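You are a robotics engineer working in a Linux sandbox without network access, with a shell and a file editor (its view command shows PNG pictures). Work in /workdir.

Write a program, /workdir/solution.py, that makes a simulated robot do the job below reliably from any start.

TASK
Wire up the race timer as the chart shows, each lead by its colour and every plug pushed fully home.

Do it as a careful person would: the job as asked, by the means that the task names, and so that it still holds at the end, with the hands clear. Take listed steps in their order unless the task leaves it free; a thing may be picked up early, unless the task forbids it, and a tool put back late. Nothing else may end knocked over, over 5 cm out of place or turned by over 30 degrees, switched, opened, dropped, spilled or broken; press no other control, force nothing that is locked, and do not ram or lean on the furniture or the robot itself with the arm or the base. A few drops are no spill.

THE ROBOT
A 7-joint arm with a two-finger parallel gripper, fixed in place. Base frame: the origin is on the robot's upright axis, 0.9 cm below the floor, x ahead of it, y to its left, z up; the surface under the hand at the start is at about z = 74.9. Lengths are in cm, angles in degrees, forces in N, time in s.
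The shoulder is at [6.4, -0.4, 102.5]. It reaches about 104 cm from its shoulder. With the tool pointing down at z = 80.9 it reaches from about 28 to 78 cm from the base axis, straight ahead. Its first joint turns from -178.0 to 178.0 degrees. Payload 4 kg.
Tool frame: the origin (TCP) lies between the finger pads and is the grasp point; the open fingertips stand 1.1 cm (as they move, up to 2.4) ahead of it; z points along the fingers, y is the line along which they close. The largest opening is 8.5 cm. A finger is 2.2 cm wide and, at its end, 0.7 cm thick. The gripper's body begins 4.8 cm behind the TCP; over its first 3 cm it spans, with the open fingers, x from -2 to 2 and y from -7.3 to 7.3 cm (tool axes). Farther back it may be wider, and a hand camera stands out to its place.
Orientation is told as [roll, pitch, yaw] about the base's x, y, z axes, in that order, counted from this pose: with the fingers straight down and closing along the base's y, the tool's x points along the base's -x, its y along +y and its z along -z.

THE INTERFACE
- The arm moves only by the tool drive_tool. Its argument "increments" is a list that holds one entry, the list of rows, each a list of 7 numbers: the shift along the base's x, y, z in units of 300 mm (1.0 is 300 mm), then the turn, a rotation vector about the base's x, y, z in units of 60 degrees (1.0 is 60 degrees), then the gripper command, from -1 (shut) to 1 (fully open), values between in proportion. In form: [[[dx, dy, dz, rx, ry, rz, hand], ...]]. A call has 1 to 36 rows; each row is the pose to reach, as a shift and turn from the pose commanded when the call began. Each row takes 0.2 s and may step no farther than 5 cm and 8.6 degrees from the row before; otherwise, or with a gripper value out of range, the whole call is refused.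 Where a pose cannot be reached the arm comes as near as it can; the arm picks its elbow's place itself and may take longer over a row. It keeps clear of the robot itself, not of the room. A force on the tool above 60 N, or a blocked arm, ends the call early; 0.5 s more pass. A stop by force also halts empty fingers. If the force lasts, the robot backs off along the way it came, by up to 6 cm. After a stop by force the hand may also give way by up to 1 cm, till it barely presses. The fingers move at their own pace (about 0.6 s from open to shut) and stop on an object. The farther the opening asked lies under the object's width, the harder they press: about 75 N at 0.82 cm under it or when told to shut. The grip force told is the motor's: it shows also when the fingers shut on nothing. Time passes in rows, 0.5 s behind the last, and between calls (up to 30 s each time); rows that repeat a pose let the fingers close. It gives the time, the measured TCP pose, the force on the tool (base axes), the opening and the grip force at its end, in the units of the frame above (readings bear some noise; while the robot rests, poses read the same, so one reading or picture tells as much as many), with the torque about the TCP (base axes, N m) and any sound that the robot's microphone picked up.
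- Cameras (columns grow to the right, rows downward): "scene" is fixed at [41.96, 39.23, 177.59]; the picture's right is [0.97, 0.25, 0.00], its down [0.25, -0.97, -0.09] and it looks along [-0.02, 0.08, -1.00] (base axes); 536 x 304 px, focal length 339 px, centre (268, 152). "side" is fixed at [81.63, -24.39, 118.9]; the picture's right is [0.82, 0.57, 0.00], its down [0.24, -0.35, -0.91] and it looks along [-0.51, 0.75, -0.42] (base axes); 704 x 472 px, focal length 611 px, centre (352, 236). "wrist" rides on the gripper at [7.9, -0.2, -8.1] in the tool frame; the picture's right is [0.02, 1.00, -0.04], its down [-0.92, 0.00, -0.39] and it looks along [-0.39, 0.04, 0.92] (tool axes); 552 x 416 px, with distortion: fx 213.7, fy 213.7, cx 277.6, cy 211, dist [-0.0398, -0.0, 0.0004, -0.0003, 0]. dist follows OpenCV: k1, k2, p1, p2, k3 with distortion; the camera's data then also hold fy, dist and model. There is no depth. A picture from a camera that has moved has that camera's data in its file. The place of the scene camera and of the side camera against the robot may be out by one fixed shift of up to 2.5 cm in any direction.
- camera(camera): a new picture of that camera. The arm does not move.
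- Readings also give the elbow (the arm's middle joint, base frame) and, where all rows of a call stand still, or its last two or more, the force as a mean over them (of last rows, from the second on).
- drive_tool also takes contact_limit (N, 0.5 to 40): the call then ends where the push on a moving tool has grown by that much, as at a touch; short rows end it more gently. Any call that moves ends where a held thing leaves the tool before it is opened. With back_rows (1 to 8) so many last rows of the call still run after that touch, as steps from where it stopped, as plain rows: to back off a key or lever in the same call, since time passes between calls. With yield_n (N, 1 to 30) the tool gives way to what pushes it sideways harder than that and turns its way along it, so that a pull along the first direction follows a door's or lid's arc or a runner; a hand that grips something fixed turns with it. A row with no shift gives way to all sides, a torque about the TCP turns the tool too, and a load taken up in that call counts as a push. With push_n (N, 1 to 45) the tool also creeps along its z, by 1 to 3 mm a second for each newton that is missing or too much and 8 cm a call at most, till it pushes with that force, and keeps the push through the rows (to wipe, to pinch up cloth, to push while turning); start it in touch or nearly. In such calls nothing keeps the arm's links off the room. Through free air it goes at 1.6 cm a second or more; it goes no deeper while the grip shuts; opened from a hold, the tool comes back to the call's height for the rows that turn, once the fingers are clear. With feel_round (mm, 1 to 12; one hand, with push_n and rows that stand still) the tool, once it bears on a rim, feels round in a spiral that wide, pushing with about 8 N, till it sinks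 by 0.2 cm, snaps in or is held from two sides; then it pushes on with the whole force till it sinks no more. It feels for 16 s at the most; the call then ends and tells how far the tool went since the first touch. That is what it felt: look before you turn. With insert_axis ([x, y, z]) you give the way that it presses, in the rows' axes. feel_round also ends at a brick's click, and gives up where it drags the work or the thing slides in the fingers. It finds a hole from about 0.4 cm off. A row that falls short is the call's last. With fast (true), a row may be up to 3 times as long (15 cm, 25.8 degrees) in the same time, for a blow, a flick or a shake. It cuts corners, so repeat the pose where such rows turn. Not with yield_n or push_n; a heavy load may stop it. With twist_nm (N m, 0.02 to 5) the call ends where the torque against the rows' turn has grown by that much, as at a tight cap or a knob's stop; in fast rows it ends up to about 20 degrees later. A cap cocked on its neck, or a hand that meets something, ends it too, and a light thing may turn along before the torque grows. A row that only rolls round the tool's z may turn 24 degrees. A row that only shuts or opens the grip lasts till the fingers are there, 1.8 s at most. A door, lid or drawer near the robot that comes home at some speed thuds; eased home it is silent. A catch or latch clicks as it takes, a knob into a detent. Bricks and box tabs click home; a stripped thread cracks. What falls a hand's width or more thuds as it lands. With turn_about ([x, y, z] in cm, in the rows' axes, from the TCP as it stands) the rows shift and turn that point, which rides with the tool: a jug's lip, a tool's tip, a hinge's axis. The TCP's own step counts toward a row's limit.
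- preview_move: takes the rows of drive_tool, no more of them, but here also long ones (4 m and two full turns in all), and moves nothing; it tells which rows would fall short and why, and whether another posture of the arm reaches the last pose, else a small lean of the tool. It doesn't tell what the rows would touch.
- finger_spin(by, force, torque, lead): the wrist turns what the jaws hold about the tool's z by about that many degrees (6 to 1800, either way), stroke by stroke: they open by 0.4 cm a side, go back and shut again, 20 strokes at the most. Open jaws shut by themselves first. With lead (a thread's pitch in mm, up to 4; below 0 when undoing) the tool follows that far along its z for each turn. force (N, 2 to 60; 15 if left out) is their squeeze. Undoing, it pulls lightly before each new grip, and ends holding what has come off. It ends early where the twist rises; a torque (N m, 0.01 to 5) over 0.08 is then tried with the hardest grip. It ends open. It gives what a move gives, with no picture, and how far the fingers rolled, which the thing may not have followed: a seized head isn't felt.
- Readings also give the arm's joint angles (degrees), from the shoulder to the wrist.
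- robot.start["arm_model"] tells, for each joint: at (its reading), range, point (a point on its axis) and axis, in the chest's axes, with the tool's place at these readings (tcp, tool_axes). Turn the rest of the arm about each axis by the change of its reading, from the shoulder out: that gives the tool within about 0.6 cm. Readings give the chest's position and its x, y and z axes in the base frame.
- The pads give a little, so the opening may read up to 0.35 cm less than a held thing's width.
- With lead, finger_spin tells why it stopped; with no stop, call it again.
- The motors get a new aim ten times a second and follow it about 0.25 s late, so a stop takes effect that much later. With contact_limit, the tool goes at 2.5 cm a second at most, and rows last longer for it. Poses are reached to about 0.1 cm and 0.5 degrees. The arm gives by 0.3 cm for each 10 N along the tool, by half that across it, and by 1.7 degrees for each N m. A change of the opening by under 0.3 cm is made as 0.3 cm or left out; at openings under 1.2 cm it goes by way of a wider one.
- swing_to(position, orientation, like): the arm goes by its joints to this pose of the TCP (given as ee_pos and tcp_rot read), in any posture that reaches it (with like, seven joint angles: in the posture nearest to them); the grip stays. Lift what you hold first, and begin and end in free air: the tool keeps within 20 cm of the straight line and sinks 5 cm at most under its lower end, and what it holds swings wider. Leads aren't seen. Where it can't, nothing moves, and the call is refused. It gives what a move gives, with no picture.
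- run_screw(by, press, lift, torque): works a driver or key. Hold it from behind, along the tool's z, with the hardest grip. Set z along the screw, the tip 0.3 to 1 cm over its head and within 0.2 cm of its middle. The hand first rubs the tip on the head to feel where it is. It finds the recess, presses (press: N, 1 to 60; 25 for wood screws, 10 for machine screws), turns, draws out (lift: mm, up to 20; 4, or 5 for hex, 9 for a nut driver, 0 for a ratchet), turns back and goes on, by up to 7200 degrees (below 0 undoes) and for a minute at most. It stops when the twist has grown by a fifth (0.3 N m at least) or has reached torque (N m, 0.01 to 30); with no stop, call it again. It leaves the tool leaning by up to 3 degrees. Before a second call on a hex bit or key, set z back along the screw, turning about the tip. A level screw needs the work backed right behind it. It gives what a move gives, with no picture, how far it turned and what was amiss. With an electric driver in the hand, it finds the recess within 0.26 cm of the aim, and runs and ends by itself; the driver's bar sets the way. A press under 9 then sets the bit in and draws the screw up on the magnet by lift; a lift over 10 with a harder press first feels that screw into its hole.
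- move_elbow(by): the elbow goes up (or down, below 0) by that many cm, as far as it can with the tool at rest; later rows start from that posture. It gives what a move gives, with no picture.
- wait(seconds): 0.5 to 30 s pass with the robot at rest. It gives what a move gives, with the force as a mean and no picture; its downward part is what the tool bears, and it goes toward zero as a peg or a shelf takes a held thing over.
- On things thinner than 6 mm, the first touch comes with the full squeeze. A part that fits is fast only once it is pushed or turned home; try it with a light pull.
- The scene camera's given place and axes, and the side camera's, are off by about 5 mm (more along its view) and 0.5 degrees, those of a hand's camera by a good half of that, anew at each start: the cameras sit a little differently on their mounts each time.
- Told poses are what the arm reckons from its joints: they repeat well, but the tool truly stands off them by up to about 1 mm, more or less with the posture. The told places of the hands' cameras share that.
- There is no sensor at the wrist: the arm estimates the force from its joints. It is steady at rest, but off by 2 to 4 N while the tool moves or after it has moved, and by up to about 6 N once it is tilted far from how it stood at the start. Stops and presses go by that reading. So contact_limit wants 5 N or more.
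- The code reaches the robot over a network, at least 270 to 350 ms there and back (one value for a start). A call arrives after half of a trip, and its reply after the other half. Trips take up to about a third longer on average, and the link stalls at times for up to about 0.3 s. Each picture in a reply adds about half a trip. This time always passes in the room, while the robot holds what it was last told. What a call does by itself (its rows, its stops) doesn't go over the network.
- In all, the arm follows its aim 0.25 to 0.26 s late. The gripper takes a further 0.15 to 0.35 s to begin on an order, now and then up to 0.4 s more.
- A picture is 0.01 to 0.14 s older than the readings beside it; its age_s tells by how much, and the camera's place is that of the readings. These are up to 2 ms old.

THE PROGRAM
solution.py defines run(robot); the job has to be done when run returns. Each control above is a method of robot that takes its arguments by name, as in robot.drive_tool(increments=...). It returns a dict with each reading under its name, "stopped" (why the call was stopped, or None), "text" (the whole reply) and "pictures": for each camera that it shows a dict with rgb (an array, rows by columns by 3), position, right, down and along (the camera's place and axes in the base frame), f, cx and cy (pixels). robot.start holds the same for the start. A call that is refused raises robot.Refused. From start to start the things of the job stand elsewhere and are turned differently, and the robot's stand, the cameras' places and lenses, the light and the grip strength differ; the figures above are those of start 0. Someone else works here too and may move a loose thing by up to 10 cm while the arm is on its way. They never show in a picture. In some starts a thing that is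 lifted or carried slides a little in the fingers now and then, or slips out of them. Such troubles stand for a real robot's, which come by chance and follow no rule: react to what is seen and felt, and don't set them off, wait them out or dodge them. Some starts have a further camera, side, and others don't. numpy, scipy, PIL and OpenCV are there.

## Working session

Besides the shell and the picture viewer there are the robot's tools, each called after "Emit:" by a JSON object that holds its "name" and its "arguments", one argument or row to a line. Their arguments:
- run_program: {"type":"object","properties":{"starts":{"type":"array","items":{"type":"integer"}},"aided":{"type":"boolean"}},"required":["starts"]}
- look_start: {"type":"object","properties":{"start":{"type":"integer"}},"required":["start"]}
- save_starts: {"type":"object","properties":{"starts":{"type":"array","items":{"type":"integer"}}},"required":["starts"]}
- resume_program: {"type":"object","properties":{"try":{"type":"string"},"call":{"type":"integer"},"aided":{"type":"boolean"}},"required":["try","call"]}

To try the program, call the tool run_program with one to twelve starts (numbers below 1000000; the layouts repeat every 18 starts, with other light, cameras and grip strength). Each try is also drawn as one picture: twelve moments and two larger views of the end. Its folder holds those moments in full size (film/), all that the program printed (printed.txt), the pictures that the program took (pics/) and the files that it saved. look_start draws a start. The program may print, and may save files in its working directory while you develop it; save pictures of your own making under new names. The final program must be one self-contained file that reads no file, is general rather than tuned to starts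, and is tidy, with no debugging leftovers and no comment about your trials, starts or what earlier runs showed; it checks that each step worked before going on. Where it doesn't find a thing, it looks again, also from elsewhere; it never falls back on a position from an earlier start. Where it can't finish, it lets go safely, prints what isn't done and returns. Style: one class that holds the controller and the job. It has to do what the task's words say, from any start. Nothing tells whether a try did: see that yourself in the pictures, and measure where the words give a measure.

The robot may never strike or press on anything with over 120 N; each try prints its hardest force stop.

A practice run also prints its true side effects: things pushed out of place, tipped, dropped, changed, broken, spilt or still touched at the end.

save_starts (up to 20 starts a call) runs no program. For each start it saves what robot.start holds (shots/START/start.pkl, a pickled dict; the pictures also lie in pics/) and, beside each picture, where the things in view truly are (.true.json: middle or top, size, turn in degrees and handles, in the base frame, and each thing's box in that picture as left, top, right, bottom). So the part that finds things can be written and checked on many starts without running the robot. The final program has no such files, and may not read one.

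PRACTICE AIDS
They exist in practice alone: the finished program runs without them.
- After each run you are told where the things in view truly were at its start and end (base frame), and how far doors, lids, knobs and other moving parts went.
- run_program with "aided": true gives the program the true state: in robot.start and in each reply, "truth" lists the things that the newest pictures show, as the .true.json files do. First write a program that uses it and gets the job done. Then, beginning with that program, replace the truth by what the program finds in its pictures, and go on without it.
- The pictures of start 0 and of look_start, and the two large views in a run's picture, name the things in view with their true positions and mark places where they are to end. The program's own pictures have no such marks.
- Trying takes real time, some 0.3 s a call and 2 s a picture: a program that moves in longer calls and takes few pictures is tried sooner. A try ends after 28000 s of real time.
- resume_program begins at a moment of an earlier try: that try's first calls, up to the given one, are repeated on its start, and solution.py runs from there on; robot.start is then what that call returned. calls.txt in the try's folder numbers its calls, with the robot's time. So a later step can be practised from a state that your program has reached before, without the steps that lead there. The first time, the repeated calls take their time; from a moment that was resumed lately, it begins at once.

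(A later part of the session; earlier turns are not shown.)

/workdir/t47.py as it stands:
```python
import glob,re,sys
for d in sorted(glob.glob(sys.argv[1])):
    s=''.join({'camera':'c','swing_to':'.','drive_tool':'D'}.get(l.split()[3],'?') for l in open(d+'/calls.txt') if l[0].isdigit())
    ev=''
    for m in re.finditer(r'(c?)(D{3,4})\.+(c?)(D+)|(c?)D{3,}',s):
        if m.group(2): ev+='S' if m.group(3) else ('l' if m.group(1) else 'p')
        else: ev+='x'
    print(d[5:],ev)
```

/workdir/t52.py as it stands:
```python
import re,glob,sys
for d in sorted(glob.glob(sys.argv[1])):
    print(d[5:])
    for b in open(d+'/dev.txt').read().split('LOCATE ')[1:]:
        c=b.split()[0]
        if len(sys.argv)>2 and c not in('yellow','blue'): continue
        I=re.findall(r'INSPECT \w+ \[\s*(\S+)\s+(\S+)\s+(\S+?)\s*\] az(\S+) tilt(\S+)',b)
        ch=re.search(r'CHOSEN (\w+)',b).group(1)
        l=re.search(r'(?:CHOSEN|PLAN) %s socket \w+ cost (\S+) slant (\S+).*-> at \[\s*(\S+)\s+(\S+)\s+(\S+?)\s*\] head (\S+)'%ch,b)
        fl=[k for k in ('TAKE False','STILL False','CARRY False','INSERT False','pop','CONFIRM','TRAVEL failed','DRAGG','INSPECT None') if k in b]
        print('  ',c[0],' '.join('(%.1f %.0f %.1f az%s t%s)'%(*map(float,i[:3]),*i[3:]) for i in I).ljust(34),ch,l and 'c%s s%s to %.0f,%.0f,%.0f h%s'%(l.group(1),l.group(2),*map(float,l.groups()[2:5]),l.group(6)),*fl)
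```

Emit:
{"name": "run_program", "arguments": {
  "starts": [3018,3012,734902,3013,3006,3010,3016,3020,3022,2017,1013,880016],
  "aided": true
}}

```text
start 3018: the program ran to its end; ended at 1096 s after 483 calls; force stops 0; side effects: none; picture: runs/041_start3018/film.png
truly, at the start (base frame, cm): yellow timer lead middle [33.5, 52.9, 75.3]; yellow plug middle [27.5, 59.8, 75.7], turned -102.0 degrees; yellow plug middle [28.5, 45.4, 75.7], turned -73.0 degrees; green timer lead middle [30.2, 62.2, 75.2]; green plug middle [14.3, 63.3, 75.7], turned -25.0 degrees; green plug middle [39.8, 44.7, 75.7], turned -8.0 degrees; red timer lead middle [61.7, 22.5, 75.2]; red plug middle [62.5, 8.4, 75.7], turned -83.0 degrees; red plug middle [45.7, 25.7, 75.7], turned -41.0 degrees; blue timer lead middle [53.1, 20.5, 75.3]; blue plug middle [53.9, 12.6, 75.7], turned -36.0 degrees; blue plug middle [45.5, 17.9, 75.7], turned -31.0 degrees
truly, at the end (base frame, cm): yellow timer lead middle [20.1, 42.8, 86.5]; yellow plug middle [17.3, 46.4, 80.5], turned 28.0 degrees; yellow plug middle [22.8, 38.0, 80.6], turned 23.0 degrees; green timer lead middle [20.9, 47.2, 89.1]; green plug middle [11.8, 54.8, 79.5], turned -36.0 degrees; green plug middle [25.7, 33.6, 79.5], turned 67.0 degrees; red timer lead middle [43.7, 6.5, 84.4]; red plug middle [50.7, -4.6, 79.5], turned -57.0 degrees; red plug middle [36.9, 16.6, 79.6], turned -117.0 degrees; blue timer lead middle [41.1, 7.6, 86.1]; blue plug middle [45.2, 3.8, 80.3], turned 178.0 degrees; blue plug middle [39.8, 12.2, 80.3], turned -168.0 degrees
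robot wall 1060 cpu 109

start 3012: the program ran to its end; ended at 1458 s after 640 calls; force stops 1, the hardest at 60 N; side effects: none; picture: runs/041_start3012/film.png
truly, at the start (base frame, cm): yellow timer lead middle [30.4, 70.2, 75.1]; yellow plug middle [22.3, 67.9, 75.5], turned -51.0 degrees; yellow plug middle [30.6, 62.6, 75.5], turned -36.0 degrees; green timer lead middle [30.4, 73.2, 75.0]; green plug middle [17.8, 68.2, 75.5], turned 11.0 degrees; green plug middle [41.6, 61.9, 75.5], turned -42.0 degrees; red timer lead middle [65.8, 47.5, 75.0]; red plug middle [76.1, 29.8, 75.5], turned -6.0 degrees; red plug middle [49.1, 48.8, 75.5], turned -31.0 degrees; blue timer lead middle [65.7, 40.5, 75.1]; blue plug middle [62.4, 34.1, 75.5], turned -71.0 degrees; blue plug middle [56.9, 42.2, 75.5], turned -82.0 degrees
truly, at the end (base frame, cm): yellow timer lead middle [17.5, 55.4, 86.7]; yellow plug middle [13.5, 57.8, 80.5], turned 9.0 degrees; yellow plug middle [21.1, 51.9, 80.5], turned -47.0 degrees; green timer lead middle [15.8, 59.4, 84.7]; green plug middle [5.6, 63.9, 79.6], turned 3.0 degrees; green plug middle [25.4, 48.6, 79.5], turned 11.0 degrees; red timer lead middle [51.0, 27.3, 89.9]; red plug middle [61.8, 20.4, 79.5], turned -47.0 degrees; red plug middle [42.0, 35.8, 79.5], turned -79.0 degrees; blue timer lead middle [50.7, 30.6, 86.3]; blue plug middle [53.9, 26.6, 80.2], turned -52.0 degrees; blue plug middle [46.3, 32.4, 80.3], turned 12.0 degrees
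robot wall 1370 cpu 179

start 734902: the program ran to its end; ended at 1109 s after 503 calls; force stops 0; side effects: none; picture: runs/041_start734902/film.png
truly, at the start (base frame, cm): yellow timer lead middle [29.4, 71.7, 73.9]; yellow plug middle [21.5, 66.4, 74.3], turned -27.0 degrees; yellow plug middle [36.0, 66.3, 74.3], turned 6.0 degrees; green timer lead middle [33.2, 71.0, 74.2]; green plug middle [17.4, 68.5, 74.3], turned -22.0 degrees; green plug middle [41.0, 57.5, 74.5], turned -16.0 degrees; red timer lead middle [66.2, 30.1, 74.0]; red plug middle [66.9, 12.5, 74.3], turned -52.0 degrees; red plug middle [50.4, 38.0, 74.3], turned -79.0 degrees; blue timer lead middle [64.5, 31.1, 74.2]; blue plug middle [60.1, 22.9, 74.3], turned -43.0 degrees; blue plug middle [58.3, 32.0, 74.3], turned -56.0 degrees
truly, at the end (base frame, cm): yellow timer lead middle [20.4, 53.6, 84.9]; yellow plug middle [16.8, 56.8, 79.0], turned 128.0 degrees; yellow plug middle [23.2, 48.8, 79.0], turned -71.0 degrees; green timer lead middle [21.5, 55.8, 84.5]; green plug middle [10.5, 64.7, 78.0], turned -32.0 degrees; green plug middle [26.5, 44.7, 78.1], turned -66.0 degrees; red timer lead middle [47.2, 20.6, 87.9]; red plug middle [55.0, 9.3, 78.0], turned -46.0 degrees; red plug middle [39.0, 29.3, 78.0], turned -102.0 degrees; blue timer lead middle [46.4, 21.5, 84.9]; blue plug middle [48.7, 17.1, 78.8], turned -106.0 degrees; blue plug middle [42.2, 25.2, 78.8], turned -131.0 degrees
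robot wall 1068 cpu 117

start 3013: the program ran to its end; ended at 1219 s after 536 calls; force stops 0; side effects: none; picture: runs/041_start3013/film.png
truly, at the start (base frame, cm): yellow timer lead middle [56.4, 52.7, 73.7]; yellow plug middle [49.6, 51.3, 74.1], turned -21.0 degrees; yellow plug middle [57.8, 43.9, 74.1], turned -25.0 degrees; green timer lead middle [60.2, 54.7, 73.6]; green plug middle [44.1, 59.6, 74.1], turned -67.0 degrees; green plug middle [60.6, 39.3, 74.1], turned -47.0 degrees; red timer lead middle [78.6, 18.5, 73.6]; red plug middle [83.8, 3.4, 74.1], turned -65.0 degrees; red plug middle [63.9, 20.8, 74.1], turned -10.0 degrees; blue timer lead middle [76.4, 15.1, 73.7]; blue plug middle [70.0, 9.8, 74.1], turned -74.0 degrees; blue plug middle [70.4, 17.0, 74.1], turned -70.0 degrees
truly, at the end (base frame, cm): yellow timer lead middle [39.8, 44.4, 84.4]; yellow plug middle [36.1, 48.3, 78.7], turned -6.0 degrees; yellow plug middle [42.0, 39.4, 78.7], turned -66.0 degrees; green timer lead middle [38.7, 46.2, 86.7]; green plug middle [30.6, 56.6, 77.7], turned -44.0 degrees; green plug middle [44.9, 35.2, 77.7], turned -16.0 degrees; red timer lead middle [66.6, 11.2, 82.9]; red plug middle [70.0, -2.4, 77.7], turned -50.0 degrees; red plug middle [55.7, 19.0, 77.7], turned -40.0 degrees; blue timer lead middle [61.8, 11.0, 84.5]; blue plug middle [64.4, 5.9, 78.5], turned -16.0 degrees; blue plug middle [58.5, 14.7, 78.5], turned -6.0 degrees
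robot wall 1188 cpu 121

start 3006: the program ran to its end; ended at 1093 s after 505 calls; force stops 0; side effects: none; picture: runs/041_start3006/film.png
truly, at the start (base frame, cm): yellow timer lead middle [41.4, 62.5, 75.4]; yellow plug middle [33.5, 61.3, 75.7], turned -32.0 degrees; yellow plug middle [42.6, 54.3, 75.7], turned -38.0 degrees; green timer lead middle [33.9, 68.4, 75.2]; green plug middle [17.8, 66.8, 75.7], turned -24.0 degrees; green plug middle [38.0, 55.4, 75.7], turned -66.0 degrees; red timer lead middle [63.4, 40.7, 75.4]; red plug middle [68.1, 24.0, 75.7], turned -40.0 degrees; red plug middle [46.2, 45.3, 75.7], turned -47.0 degrees; blue timer lead middle [58.7, 39.4, 75.3]; blue plug middle [62.9, 35.3, 75.7], turned -8.0 degrees; blue plug middle [55.3, 30.9, 75.7], turned 1.0 degrees
truly, at the end (base frame, cm): yellow timer lead middle [19.3, 55.1, 86.8]; yellow plug middle [15.7, 57.9, 80.6], turned 7.0 degrees; yellow plug middle [22.8, 51.3, 80.6], turned 11.0 degrees; green timer lead middle [17.9, 57.6, 89.7]; green plug middle [8.4, 64.7, 79.6], turned -3.0 degrees; green plug middle [26.8, 47.6, 79.6], turned 8.0 degrees; red timer lead middle [51.4, 23.9, 89.5]; red plug middle [60.4, 16.4, 79.6], turned -52.0 degrees; red plug middle [42.0, 33.4, 79.6], turned -83.0 degrees; blue timer lead middle [50.3, 27.1, 86.7]; blue plug middle [53.1, 23.2, 80.4], turned -100.0 degrees; blue plug middle [46.1, 29.7, 80.4], turned -33.0 degrees
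robot wall 1049 cpu 102

start 3010: the program ran to its end; ended at 1218 s after 532 calls; force stops 0; side effects: none; picture: runs/041_start3010/film.png
truly, at the start (base frame, cm): yellow timer lead middle [36.0, 71.8, 74.5]; yellow plug middle [30.5, 72.2, 74.9], turned -23.0 degrees; yellow plug middle [33.1, 64.0, 74.9], turned -62.0 degrees; green timer lead middle [32.4, 77.2, 74.4]; green plug middle [20.3, 77.5, 74.9], turned 5.0 degrees; green plug middle [41.1, 58.8, 74.9], turned 0.0 degrees; red timer lead middle [59.4, 42.1, 74.4]; red plug middle [63.1, 24.8, 74.9], turned -36.0 degrees; red plug middle [43.4, 42.9, 74.9], turned -34.0 degrees; blue timer lead middle [58.3, 39.5, 74.5]; blue plug middle [57.6, 32.0, 74.9], turned -36.0 degrees; blue plug middle [50.9, 36.4, 74.9], turned -37.0 degrees
truly, at the end (base frame, cm): yellow timer lead middle [19.1, 58.1, 85.5]; yellow plug middle [15.2, 61.2, 79.7], turned -5.0 degrees; yellow plug middle [21.9, 53.5, 79.6], turned -38.0 degrees; green timer lead middle [20.1, 61.0, 87.6]; green plug middle [8.7, 68.7, 78.7], turned -35.0 degrees; green plug middle [25.4, 49.5, 78.7], turned -69.0 degrees; red timer lead middle [44.5, 23.0, 87.3]; red plug middle [55.3, 15.1, 78.7], turned -45.0 degrees; red plug middle [38.6, 34.3, 78.7], turned -99.0 degrees; blue timer lead middle [45.9, 26.9, 85.7]; blue plug middle [48.7, 22.7, 79.4], turned -58.0 degrees; blue plug middle [42.1, 30.3, 79.4], turned 5.0 degrees
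robot wall 1161 cpu 128

start 3016: the program ran to its end; ended at 1011 s after 450 calls; force stops 0; side effects: none; picture: runs/041_start3016/film.png
truly, at the start (base frame, cm): yellow timer lead middle [58.0, 8.4, 73.7]; yellow plug middle [53.8, 15.6, 74.1], turned -108.0 degrees; yellow plug middle [51.5, 5.3, 74.1], turned -119.0 degrees; green timer lead middle [65.9, 14.0, 73.6]; green plug middle [50.2, 20.1, 74.1], turned -59.0 degrees; green plug middle [63.4, -1.6, 74.1], turned -68.0 degrees; red timer lead middle [62.3, -27.8, 73.6]; red plug middle [55.2, -38.4, 74.1], turned -131.0 degrees; red plug middle [56.9, -7.1, 74.1], turned -144.0 degrees; blue timer lead middle [60.5, -20.0, 73.9]; blue plug middle [55.0, -27.3, 74.1], turned -76.0 degrees; blue plug middle [54.7, -15.0, 74.1], turned -78.0 degrees; wiring chart middle [78.4, -17.2, 86.2], turned -102.0 degrees
truly, at the end (base frame, cm): yellow timer lead middle [40.8, 18.6, 84.6]; yellow plug middle [40.7, 23.4, 78.7], turned -8.0 degrees; yellow plug middle [40.2, 13.0, 78.7], turned -3.0 degrees; green timer lead middle [37.7, 20.3, 86.2]; green plug middle [41.2, 33.4, 77.8], turned -82.0 degrees; green plug middle [40.0, 7.8, 77.8], turned -22.0 degrees; red timer lead middle [36.1, -23.8, 86.7]; red plug middle [37.9, -37.5, 77.8], turned -107.0 degrees; red plug middle [39.1, -11.9, 77.8], turned 143.0 degrees; blue timer lead middle [39.0, -22.6, 84.6]; blue plug middle [38.4, -27.5, 78.5], turned -177.0 degrees; blue plug middle [38.9, -17.0, 78.5], turned -172.0 degrees
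robot wall 954 cpu 89

start 3020: the program ran to its end; ended at 1066 s after 479 calls; force stops 0; side effects: none; picture: runs/041_start3020/film.png
truly, at the start (base frame, cm): yellow timer lead middle [54.3, 25.4, 74.5]; yellow plug middle [45.8, 29.1, 75.0], turned -80.0 degrees; yellow plug middle [52.2, 17.0, 75.0], turned -55.0 degrees; green timer lead middle [66.7, 22.0, 74.9]; green plug middle [59.6, 36.2, 75.0], turned -66.0 degrees; green plug middle [57.5, 10.0, 75.0], turned -94.0 degrees; red timer lead middle [58.1, -3.4, 74.5]; red plug middle [49.4, -18.1, 75.0], turned -87.0 degrees; red plug middle [47.7, 10.9, 75.0], turned -87.0 degrees; blue timer lead middle [59.3, -8.9, 74.8]; blue plug middle [54.1, -11.7, 75.0], turned -120.0 degrees; blue plug middle [52.2, -4.0, 75.0], turned -92.0 degrees; wiring chart middle [78.6, 19.5, 88.2], turned -83.0 degrees
truly, at the end (base frame, cm): yellow timer lead middle [37.5, 33.9, 85.8]; yellow plug middle [36.2, 38.2, 79.9], turned -3.0 degrees; yellow plug middle [36.7, 28.7, 79.9], turned -98.0 degrees; green timer lead middle [39.6, 34.5, 84.0]; green plug middle [35.6, 48.2, 78.9], turned -56.0 degrees; green plug middle [37.0, 23.2, 78.9], turned -102.0 degrees; red timer lead middle [39.9, -10.2, 83.6]; red plug middle [39.5, -22.7, 78.9], turned -76.0 degrees; red plug middle [38.1, 2.3, 78.9], turned -142.0 degrees; blue timer lead middle [39.6, -8.4, 86.0]; blue plug middle [39.0, -12.7, 79.7], turned -171.0 degrees; blue plug middle [38.5, -3.2, 79.7], turned -165.0 degrees
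robot wall 1033 cpu 94

start 3022: the program ran to its end; ended at 1186 s after 525 calls; force stops 0; side effects: none; picture: runs/041_start3022/film.png
truly, at the start (base frame, cm): yellow timer lead middle [29.4, 71.7, 73.9]; yellow plug middle [21.5, 66.4, 74.3], turned -27.0 degrees; yellow plug middle [35.9, 66.3, 74.3], turned 6.0 degrees; green timer lead middle [33.2, 71.0, 74.2]; green plug middle [17.4, 68.5, 74.3], turned -22.0 degrees; green plug middle [41.3, 57.6, 74.5], turned -15.0 degrees; red timer lead middle [66.1, 30.1, 74.1]; red plug middle [66.9, 12.5, 74.3], turned -52.0 degrees; red plug middle [50.0, 38.3, 74.3], turned -81.0 degrees; blue timer lead middle [64.3, 31.0, 74.2]; blue plug middle [59.9, 22.9, 74.3], turned -43.0 degrees; blue plug middle [58.3, 32.0, 74.3], turned -55.0 degrees
truly, at the end (base frame, cm): yellow timer lead middle [20.3, 53.3, 84.9]; yellow plug middle [16.7, 56.9, 79.0], turned -56.0 degrees; yellow plug middle [23.2, 48.8, 79.0], turned -71.0 degrees; green timer lead middle [21.5, 55.8, 84.4]; green plug middle [10.5, 64.6, 78.0], turned -31.0 degrees; green plug middle [26.5, 44.7, 78.0], turned -66.0 degrees; red timer lead middle [51.9, 22.2, 83.5]; red plug middle [55.0, 9.3, 78.0], turned -46.0 degrees; red plug middle [39.0, 29.3, 78.0], turned -101.0 degrees; blue timer lead middle [46.7, 21.7, 84.7]; blue plug middle [48.7, 17.1, 78.8], turned -107.0 degrees; blue plug middle [42.2, 25.2, 78.8], turned -131.0 degrees
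robot wall 1121 cpu 130

start 2017: the program ran to its end; ended at 1092 s after 498 calls; force stops 0; side effects: none; picture: runs/041_start2017/film.png
truly, at the start (base frame, cm): yellow timer lead middle [24.0, 62.0, 74.3]; yellow plug middle [16.8, 58.2, 74.7], turned -17.0 degrees; yellow plug middle [27.1, 54.8, 74.7], turned -25.0 degrees; green timer lead middle [28.0, 65.4, 74.3]; green plug middle [13.6, 70.7, 74.7], turned -53.0 degrees; green plug middle [34.6, 49.8, 74.7], turned -46.0 degrees; red timer lead middle [61.5, 41.2, 74.3]; red plug middle [62.1, 23.5, 74.7], turned -46.0 degrees; red plug middle [45.4, 46.2, 74.7], turned -51.0 degrees; blue timer lead middle [62.5, 39.3, 74.3]; blue plug middle [57.9, 32.7, 74.7], turned -83.0 degrees; blue plug middle [55.5, 43.6, 74.7], turned -75.0 degrees
truly, at the end (base frame, cm): yellow timer lead middle [14.0, 50.1, 85.6]; yellow plug middle [10.2, 53.4, 79.5], turned 16.0 degrees; yellow plug middle [18.1, 47.0, 79.6], turned 40.0 degrees; green timer lead middle [11.7, 53.5, 83.4]; green plug middle [2.4, 59.7, 78.6], turned -19.0 degrees; green plug middle [22.2, 43.7, 78.6], turned 16.0 degrees; red timer lead middle [47.1, 22.1, 88.5]; red plug middle [57.7, 15.1, 78.6], turned -43.0 degrees; red plug middle [38.0, 31.0, 78.6], turned -89.0 degrees; blue timer lead middle [46.4, 24.4, 85.6]; blue plug middle [49.9, 21.4, 79.3], turned -94.0 degrees; blue plug middle [42.1, 27.7, 79.3], turned -119.0 degrees
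robot wall 1042 cpu 111

start 1013: the program ran to its end; ended at 1012 s after 457 calls; force stops 0; side effects: none; picture: runs/041_start1013/film.png
truly, at the start (base frame, cm): yellow timer lead middle [40.6, 43.9, 74.4]; yellow plug middle [36.1, 48.6, 74.8], turned -114.0 degrees; yellow plug middle [33.8, 45.3, 74.8], turned -134.0 degrees; green timer lead middle [49.6, 54.4, 74.3]; green plug middle [35.0, 59.2, 74.8], turned -41.0 degrees; green plug middle [52.2, 36.7, 74.8], turned -8.0 degrees; red timer lead middle [65.4, 16.8, 74.4]; red plug middle [61.3, 0.5, 74.8], turned -72.0 degrees; red plug middle [52.8, 23.6, 74.8], turned -61.0 degrees; blue timer lead middle [61.6, 19.3, 74.4]; blue plug middle [62.5, 13.8, 74.8], turned -56.0 degrees; blue plug middle [52.3, 16.7, 74.8], turned -42.0 degrees
truly, at the end (base frame, cm): yellow timer lead middle [23.9, 41.6, 86.0]; yellow plug middle [21.4, 44.9, 79.7], turned 23.0 degrees; yellow plug middle [26.8, 37.0, 79.7], turned 25.0 degrees; green timer lead middle [26.3, 45.6, 85.1]; green plug middle [15.8, 53.1, 78.7], turned -52.0 degrees; green plug middle [29.9, 32.5, 78.7], turned 69.0 degrees; red timer lead middle [48.5, 4.6, 85.0]; red plug middle [55.8, -5.5, 78.7], turned 29.0 degrees; red plug middle [41.7, 15.1, 78.7], turned 17.0 degrees; blue timer lead middle [48.2, 6.5, 85.9]; blue plug middle [50.1, 2.7, 79.5], turned -129.0 degrees; blue plug middle [44.8, 10.6, 79.5], turned -139.0 degrees
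robot wall 1060 cpu 97

start 880016: the program ran to its end; ended at 1044 s after 474 calls; force stops 0; side effects: none; picture: runs/041_start880016/film.png
truly, at the start (base frame, cm): yellow timer lead middle [54.3, 25.4, 74.5]; yellow plug middle [45.8, 29.0, 75.0], turned -80.0 degrees; yellow plug middle [52.2, 17.0, 75.0], turned -56.0 degrees; green timer lead middle [66.7, 22.0, 74.8]; green plug middle [59.3, 36.3, 75.0], turned -68.0 degrees; green plug middle [57.5, 10.0, 75.0], turned -94.0 degrees; red timer lead middle [58.1, -3.4, 74.5]; red plug middle [49.4, -18.1, 75.0], turned -87.0 degrees; red plug middle [47.7, 10.9, 75.0], turned -87.0 degrees; blue timer lead middle [59.2, -8.9, 74.8]; blue plug middle [53.8, -12.5, 75.0], turned -110.0 degrees; blue plug middle [52.3, -4.0, 75.0], turned -91.0 degrees
truly, at the end (base frame, cm): yellow timer lead middle [36.5, 33.7, 86.1]; yellow plug middle [36.1, 38.3, 80.0], turned -3.0 degrees; yellow plug middle [36.7, 28.7, 80.0], turned 30.0 degrees; green timer lead middle [39.7, 34.5, 84.1]; green plug middle [35.6, 48.2, 78.9], turned -51.0 degrees; green plug middle [37.0, 23.3, 78.9], turned -102.0 degrees; red timer lead middle [35.3, -10.7, 86.7]; red plug middle [39.5, -22.7, 78.9], turned -78.0 degrees; red plug middle [38.1, 2.3, 78.9], turned -142.0 degrees; blue timer lead middle [39.8, -8.1, 85.9]; blue plug middle [39.0, -12.7, 79.7], turned -171.0 degrees; blue plug middle [38.4, -3.2, 79.7], turned -77.0 degrees
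robot wall 1049 cpu 91
```

```bash
cd /workdir; python3 t52.py 'runs/041_start3012'; grep -n stopped runs/041_start3012/dev.txt | head -20; python3 t47.py 'runs/041*'; wc -l src/*.py
```

```text
041_start3012
   y (13.4 25 -3.5 az167 t90)           SUPPLY c7.0/17.6 s83 to -0,26,4 h50
   y (5.9 23 -1.8 az120 t26)            standing c1.8/26.0 s50 to 9,23,4 h81 TRAVEL failed
   y (5.9 22 -1.6 az143 t18)            standing c1.4/33.7 s65 to 9,23,5 h104
   y (8.0 22 -1.8 az65 t20)             A c5.7/10.1 s30 to 0,16,4 h80
   b (11.4 -28 -3.5 az147 t90) (14.4 -19 -3.5 az135 t90) laying c1.3/25.7 s110 to 12,-14,-0 h-38
   b (11.0 -27 -3.5 az180 t90) (11.6 -14 -3.5 az142 t90) D c0.9/14.1 s78 to 0,-16,4 h50
   b (6.0 -18 -1.4 az152 t32)           DISPLAY c16.4/24.4 s58 to 6,-23,4 h20 TAKE False
   b (5.5 -14 -3.5 az102 t90)           pull c8.3/36.6 s-80 to 8,-9,3 h90
   b (5.2 -11 -3.5 az91 t90)            standing c4.9/44.1 s-50 to 6,-18,9 h-75
   b (11.9 -23 -2.4 az-48 t54)          DISPLAY c2.3/8.9 s50 to 2,-20,4 h75
   r (17.0 -41 -3.5 az-148 t90)         GOAL c7.1/18.3 s88 to 6,-37,6 h-10
   r (13.4 -9 -3.5 az131 t90)           C c0.9/9.4 s78 to 0,-10,6 h-40 TRAVEL failed
   g (11.6 29 -3.5 az-132 t90)          START c4.4/17.2 s88 to 5,39,6 h40
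   g (18.4 18 -3.5 az-143 t90)          B c6.9/19.2 s88 to 0,10,6 h45 TRAVEL failed
63:  #52 drive t 131.9 [13.9, 55.18, 81.4] F [1.7, 1.8, -0.1] g 1.51 q [56, 78, -6, 126, 44, -101, 22]  {'push_n': 12, 'feel_round': 7} {'stopped': 'stopped in row 6: it sank and bears again, or is held from two sides', 'the tool went since the first touch': [-0.07, -0.24, -0.34]}
107:  #86 drive t 207.3 [21.08, 60.33, 81.54] F [1.8, 2.1, -0.8] g 0.27 q [50, 56, -5, 93, -77, 50, 109]   {'stopped': 'stopped in row 1: the force on the tool passed its limit at 60 N (the readings are from after the stop)', 'stops so far': '1, the hardest at 60 N'}
115:  #91 drive t 216.5 [21.34, 62.42, 81.99] F [1.0, 1.6, 0.1] g 0.27 q [60, 48, -4, 101, -92, 28, 150]  {'contact_limit': 8} {'stopped': 'stopped in row 8: the force on the tool changed by as much as was asked', 'stops so far': '1, the hardest at 60 N'}
041_start1013 SSSpSxSSSS
041_start2017 SxSSpSSSSS
041_start3006 SSSpSSSSS
041_start3010 lSxSxSSlSSSS
041_start3012 SxppSlSxppSSSSS
041_start3013 SSSxSxSSSlpS
041_start3016 SSSSSSSS
041_start3018 SSxSpSSSSlS
041_start3020 SSSSSSSlS
041_start3022 lSpSSSSSSS
041_start734902 lSSxSSSSSS
041_start880016 SSxSxxxxxSSSSS
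  130 src/a_head.py
  288 src/b_arm.py
  112 src/c_cam.py
  186 src/d_row.py
  260 src/e_leads.py
  331 src/f_plan.py
  354 src/g_job.py
    3 src/z_tail.py
 1664 total
```

```bash
cd /workdir; sed -n 85,135p runs/041_start3012/dev.txt | cut -c1-330
```

```text
  #70 swing t 163.2 [17.56, 57.91, 95.09] F [0.3, 4.2, 0.9] g 2.81 q [87, 34, 1, 80, 19, 55, -69] dq 1  
  #71 swing t 165.8 [14.2, 50.61, 92.16] F [1.6, 2.9, -0.2] g 2.81 q [88, 22, -1, 113, 35, 25, -59] dq 1  
  #72 photo 16
  #73 swing t 169.6 [20.72, 50.85, 91.19] F [-2.2, 1.8, 0.7] g 2.81 q [74, 29, -1, 96, 4, 43, -15] dq 1  
  #74 swing t 172.8 [21.97, 55.9, 95.44] F [1.2, 2.4, 0.0] g 2.81 q [60, 36, -2, 78, -26, 61, 30] dq 2  
  #75 photo 17
LOCATE yellow views 15..17 t 172.8 
     yellow [ 5.44 23.13 -0.58] az-23 tilt61 flat=0 flaw 0.31 err [-0.2  -0.36  1.36] truetilt 25
  #76 swing t 180.1 [17.69, 51.41, 95.62] F [1.1, 2.4, 1.1] g 2.81 q [64, 24, -2, 101, -30, 42, 0] dq 2  
  #77 swing t 182.0 [17.7, 51.38, 85.54] F [1.1, 1.3, 1.0] g 2.81 q [65, 33, -1, 108, -44, 29, 17] dq 1  
  #78 photo 18
  #79 swing t 184.5 [17.71, 51.46, 95.6] F [0.6, 3.0, -1.5] g 2.81 q [64, 24, -2, 100, -29, 42, 0] dq 1  
  #80 swing t 188.1 [18.74, 55.85, 92.03] F [-0.3, 0.5, 1.6] g 2.81 q [76, 54, -1, 46, -1, 94, 42] dq 1  
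  #81 photo 19
INSPECT yellow [ 5.9  23.16 -1.75] az120 tilt26 flat=0 flaw 0.21 err [ 0.   -0.01  0.17] truetilt 25
PLAN A None
CORDPULL standing_goals socket None cost 1.8/10.0 slant 50 hold [-0.   0.   1.5] open 2.8 toolz [ 0.18  0.79 -0.58] -> at [ 9.06 22.9   4.12] head 81 legs 3
CHOSEN standing socket None cost 1.8/26.0 slant 50 hold [-0.   0.   1.5] open 2.8 toolz [ 0.18  0.79 -0.58] -> at [ 9.06 22.9   4.12] head 81 legs 3
  #82 swing t 197.5 [16.93, 55.92, 96.03] F [0.2, 1.5, -1.8] g 2.81 q [61, 44, -4, 66, -29, 80, 59] dq 3  
  #83 swing t 200.2 [23.22, 57.57, 103.87] F [0.7, 3.3, -1.5] g 2.81 q [47, 34, -3, 86, -60, 65, 79] dq 3  
  #84 swing t 202.6 [23.21, 57.59, 83.85] F [1.1, 2.5, -0.4] g 2.81 q [47, 53, -3, 94, -73, 54, 107] dq 3  
  #85 drive t 205.6 [21.03, 60.23, 81.35] F [1.0, 1.3, 1.0] g 2.81 q [50, 56, -5, 92, -76, 51, 108]  {'contact_limit': 9} 
  #86 drive t 207.3 [21.08, 60.33, 81.54] F [1.8, 2.1, -0.8] g 0.27 q [50, 56, -5, 93, -77, 50, 109]   {'stopped': 'stopped in row 1: the force on the tool passed its limit at 60 N (the readings are from after the stop)', 'stops so far': '1, the hardest at 60 N'}
TAKE True 37.4
  #87 drive t 208.9 [21.03, 60.29, 84.61] F [-0.1, 1.2, -1.5] g 0.27 q [50, 52, -5, 93, -75, 51, 105]   {'stops so far': '1, the hardest at 60 N'}
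  #88 swing t 210.6 [21.29, 60.84, 84.75] F [0.9, 2.5, -1.7] g 0.27 q [54, 49, -3, 97, -80, 44, 118] dq 3  {'stops so far': '1, the hardest at 60 N'}
  #89 swing t 212.3 [21.33, 61.59, 84.73] F [0.8, -0.4, -0.4] g 0.27 q [57, 46, -2, 99, -84, 37, 130] dq 2  {'stops so far': '1, the hardest at 60 N'}
  #90 swing t 213.9 [21.38, 62.36, 84.15] F [0.0, 1.3, -0.1] g 0.27 q [60, 45, -3, 101, -88, 28, 144] dq 3  {'stops so far': '1, the hardest at 60 N'}
CARRY True
LAYDOWN
  #91 drive t 216.5 [21.34, 62.42, 81.99] F [1.0, 1.6, 0.1] g 0.27 q [60, 48, -4, 101, -92, 28, 150]  {'contact_limit': 8} {'stopped': 'stopped in row 8: the force on the tool changed by as much as was asked', 'stops so far': '1, the hardest at 60 N'}
  #92 drive t 218.1 [21.42, 62.35, 81.96] F [0.5, 2.8, 1.3] g 7.0 q [60, 48, -4, 101, -91, 28, 149]   {'stops so far': '1, the hardest at 60 N'}
  #93 drive t 220.6 [22.25, 59.69, 84.84] F [-0.3, 1.4, 0.2] g 7.0 q [58, 43, -3, 104, -87, 30, 146]  {'contact_limit': 8} {'stops so far': '1, the hardest at 60 N'}
  #94 drive t 222.2 [22.25, 59.69, 84.88] F [-0.2, 1.4, 0.3] g 2.84 q [58, 43, -3, 104, -87, 30, 146]   {'stops so far': '1, the hardest at 60 N'}
  #95 swing t 224.6 [22.28, 59.69, 94.82] F [0.6, 3.4, -1.7] g 2.84 q [59, 32, -1, 100, -64, 34, 118] dq 2  {'stops so far': '1, the hardest at 60 N'}
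  #96 swing t 230.3 [10.96, 63.8, 93.92] F [0.2, 2.1, 1.1] g 2.84 q [71, 44, -3, 67, -28, 64, 25] dq 2  {'stops so far': '1, the hardest at 60 N'}
  #97 swing t 235.9 [12.66, 63.44, 94.54] F [-0.9, 1.1, 0.3] g 2.84 q [87, 57, 2, 34, 4, 95, -66] dq 2  {'stops so far': '1, the hardest at 60 N'}
  #98 photo 20
  #99 swing t 240.7 [-4.05, 66.84, 95.89] F [0.1, 1.5, -1.9] g 2.84 q [87, 37, -2, 82, -38, 39, -2] dq 3  {'stops so far': '1, the hardest at 60 N'}
  #100 REFUSED swing_to it found no way there; nothing moved [ 89.8   17.47   0.   130.16 -84.52 -15.38  65.88]
  #101 swing t 242.0 [-4.06, 66.85, 95.86] F [0.2, 1.4, -1.9] g 2.84 q [87, 37, -2, 82, -38, 39, -2] dq 3  {'stops so far': '1, the hardest at 60 N'}
TRAVEL failed [ 86.6  37.2  -2.   81.9 -37.8  38.9  -1.8] [ 87.89  24.26   0.   128.61 -63.82 -15.91  46.12]
  #102 swing t 245.6 [12.44, 52.64, 94.11] F [-0.8, 2.5, -0.3] g 2.84 q [86, 22, -1, 104, 11, 32, -40] dq 1  {'stops so far': '1, the hardest at 60 N'}
  #103 photo 21
  #104 swing t 249.9 [17.8, 50.17, 89.45] F [-3.5, 3.3, -0.2] g 2.84 q [67, 29, -2, 103, -20, 36, 15] dq 2  {'stops so far': '1, the hardest at 60 N'}
  #105 swing t 253.8 [25.65, 52.36, 89.69] F [0.3, 1.0, 0.5] g 2.84 q [50, 35, -3, 100, -52, 41, 70] dq 3  {'stops so far': '1, the hardest at 60 N'}
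  #106 photo 22
LOCATE yellow views 20..22 t 253.8 
     yellow [ 5.91 21.6  -1.65] az150 tilt19 flat=0 flaw 0.23 err [ 0.05 -0.05  0.17] truetilt 17
  #107 swing t 261.9 [23.07, 59.13, 93.77] F [-0.2, 0.4, 0.4] g 2.84 q [62, 44, -2, 66, -24, 68, 61] dq 0  {'stops so far': '1, the hardest at 60 N'}
  #108 swing t 264.4 [26.33, 61.35, 100.2] F [-1.0, 1.1, 0.0] g 2.84 q [73, 53, 1, 32, 3, 96, 52] dq 1  {'stops so far': '1, the hardest at 60 N'}
```

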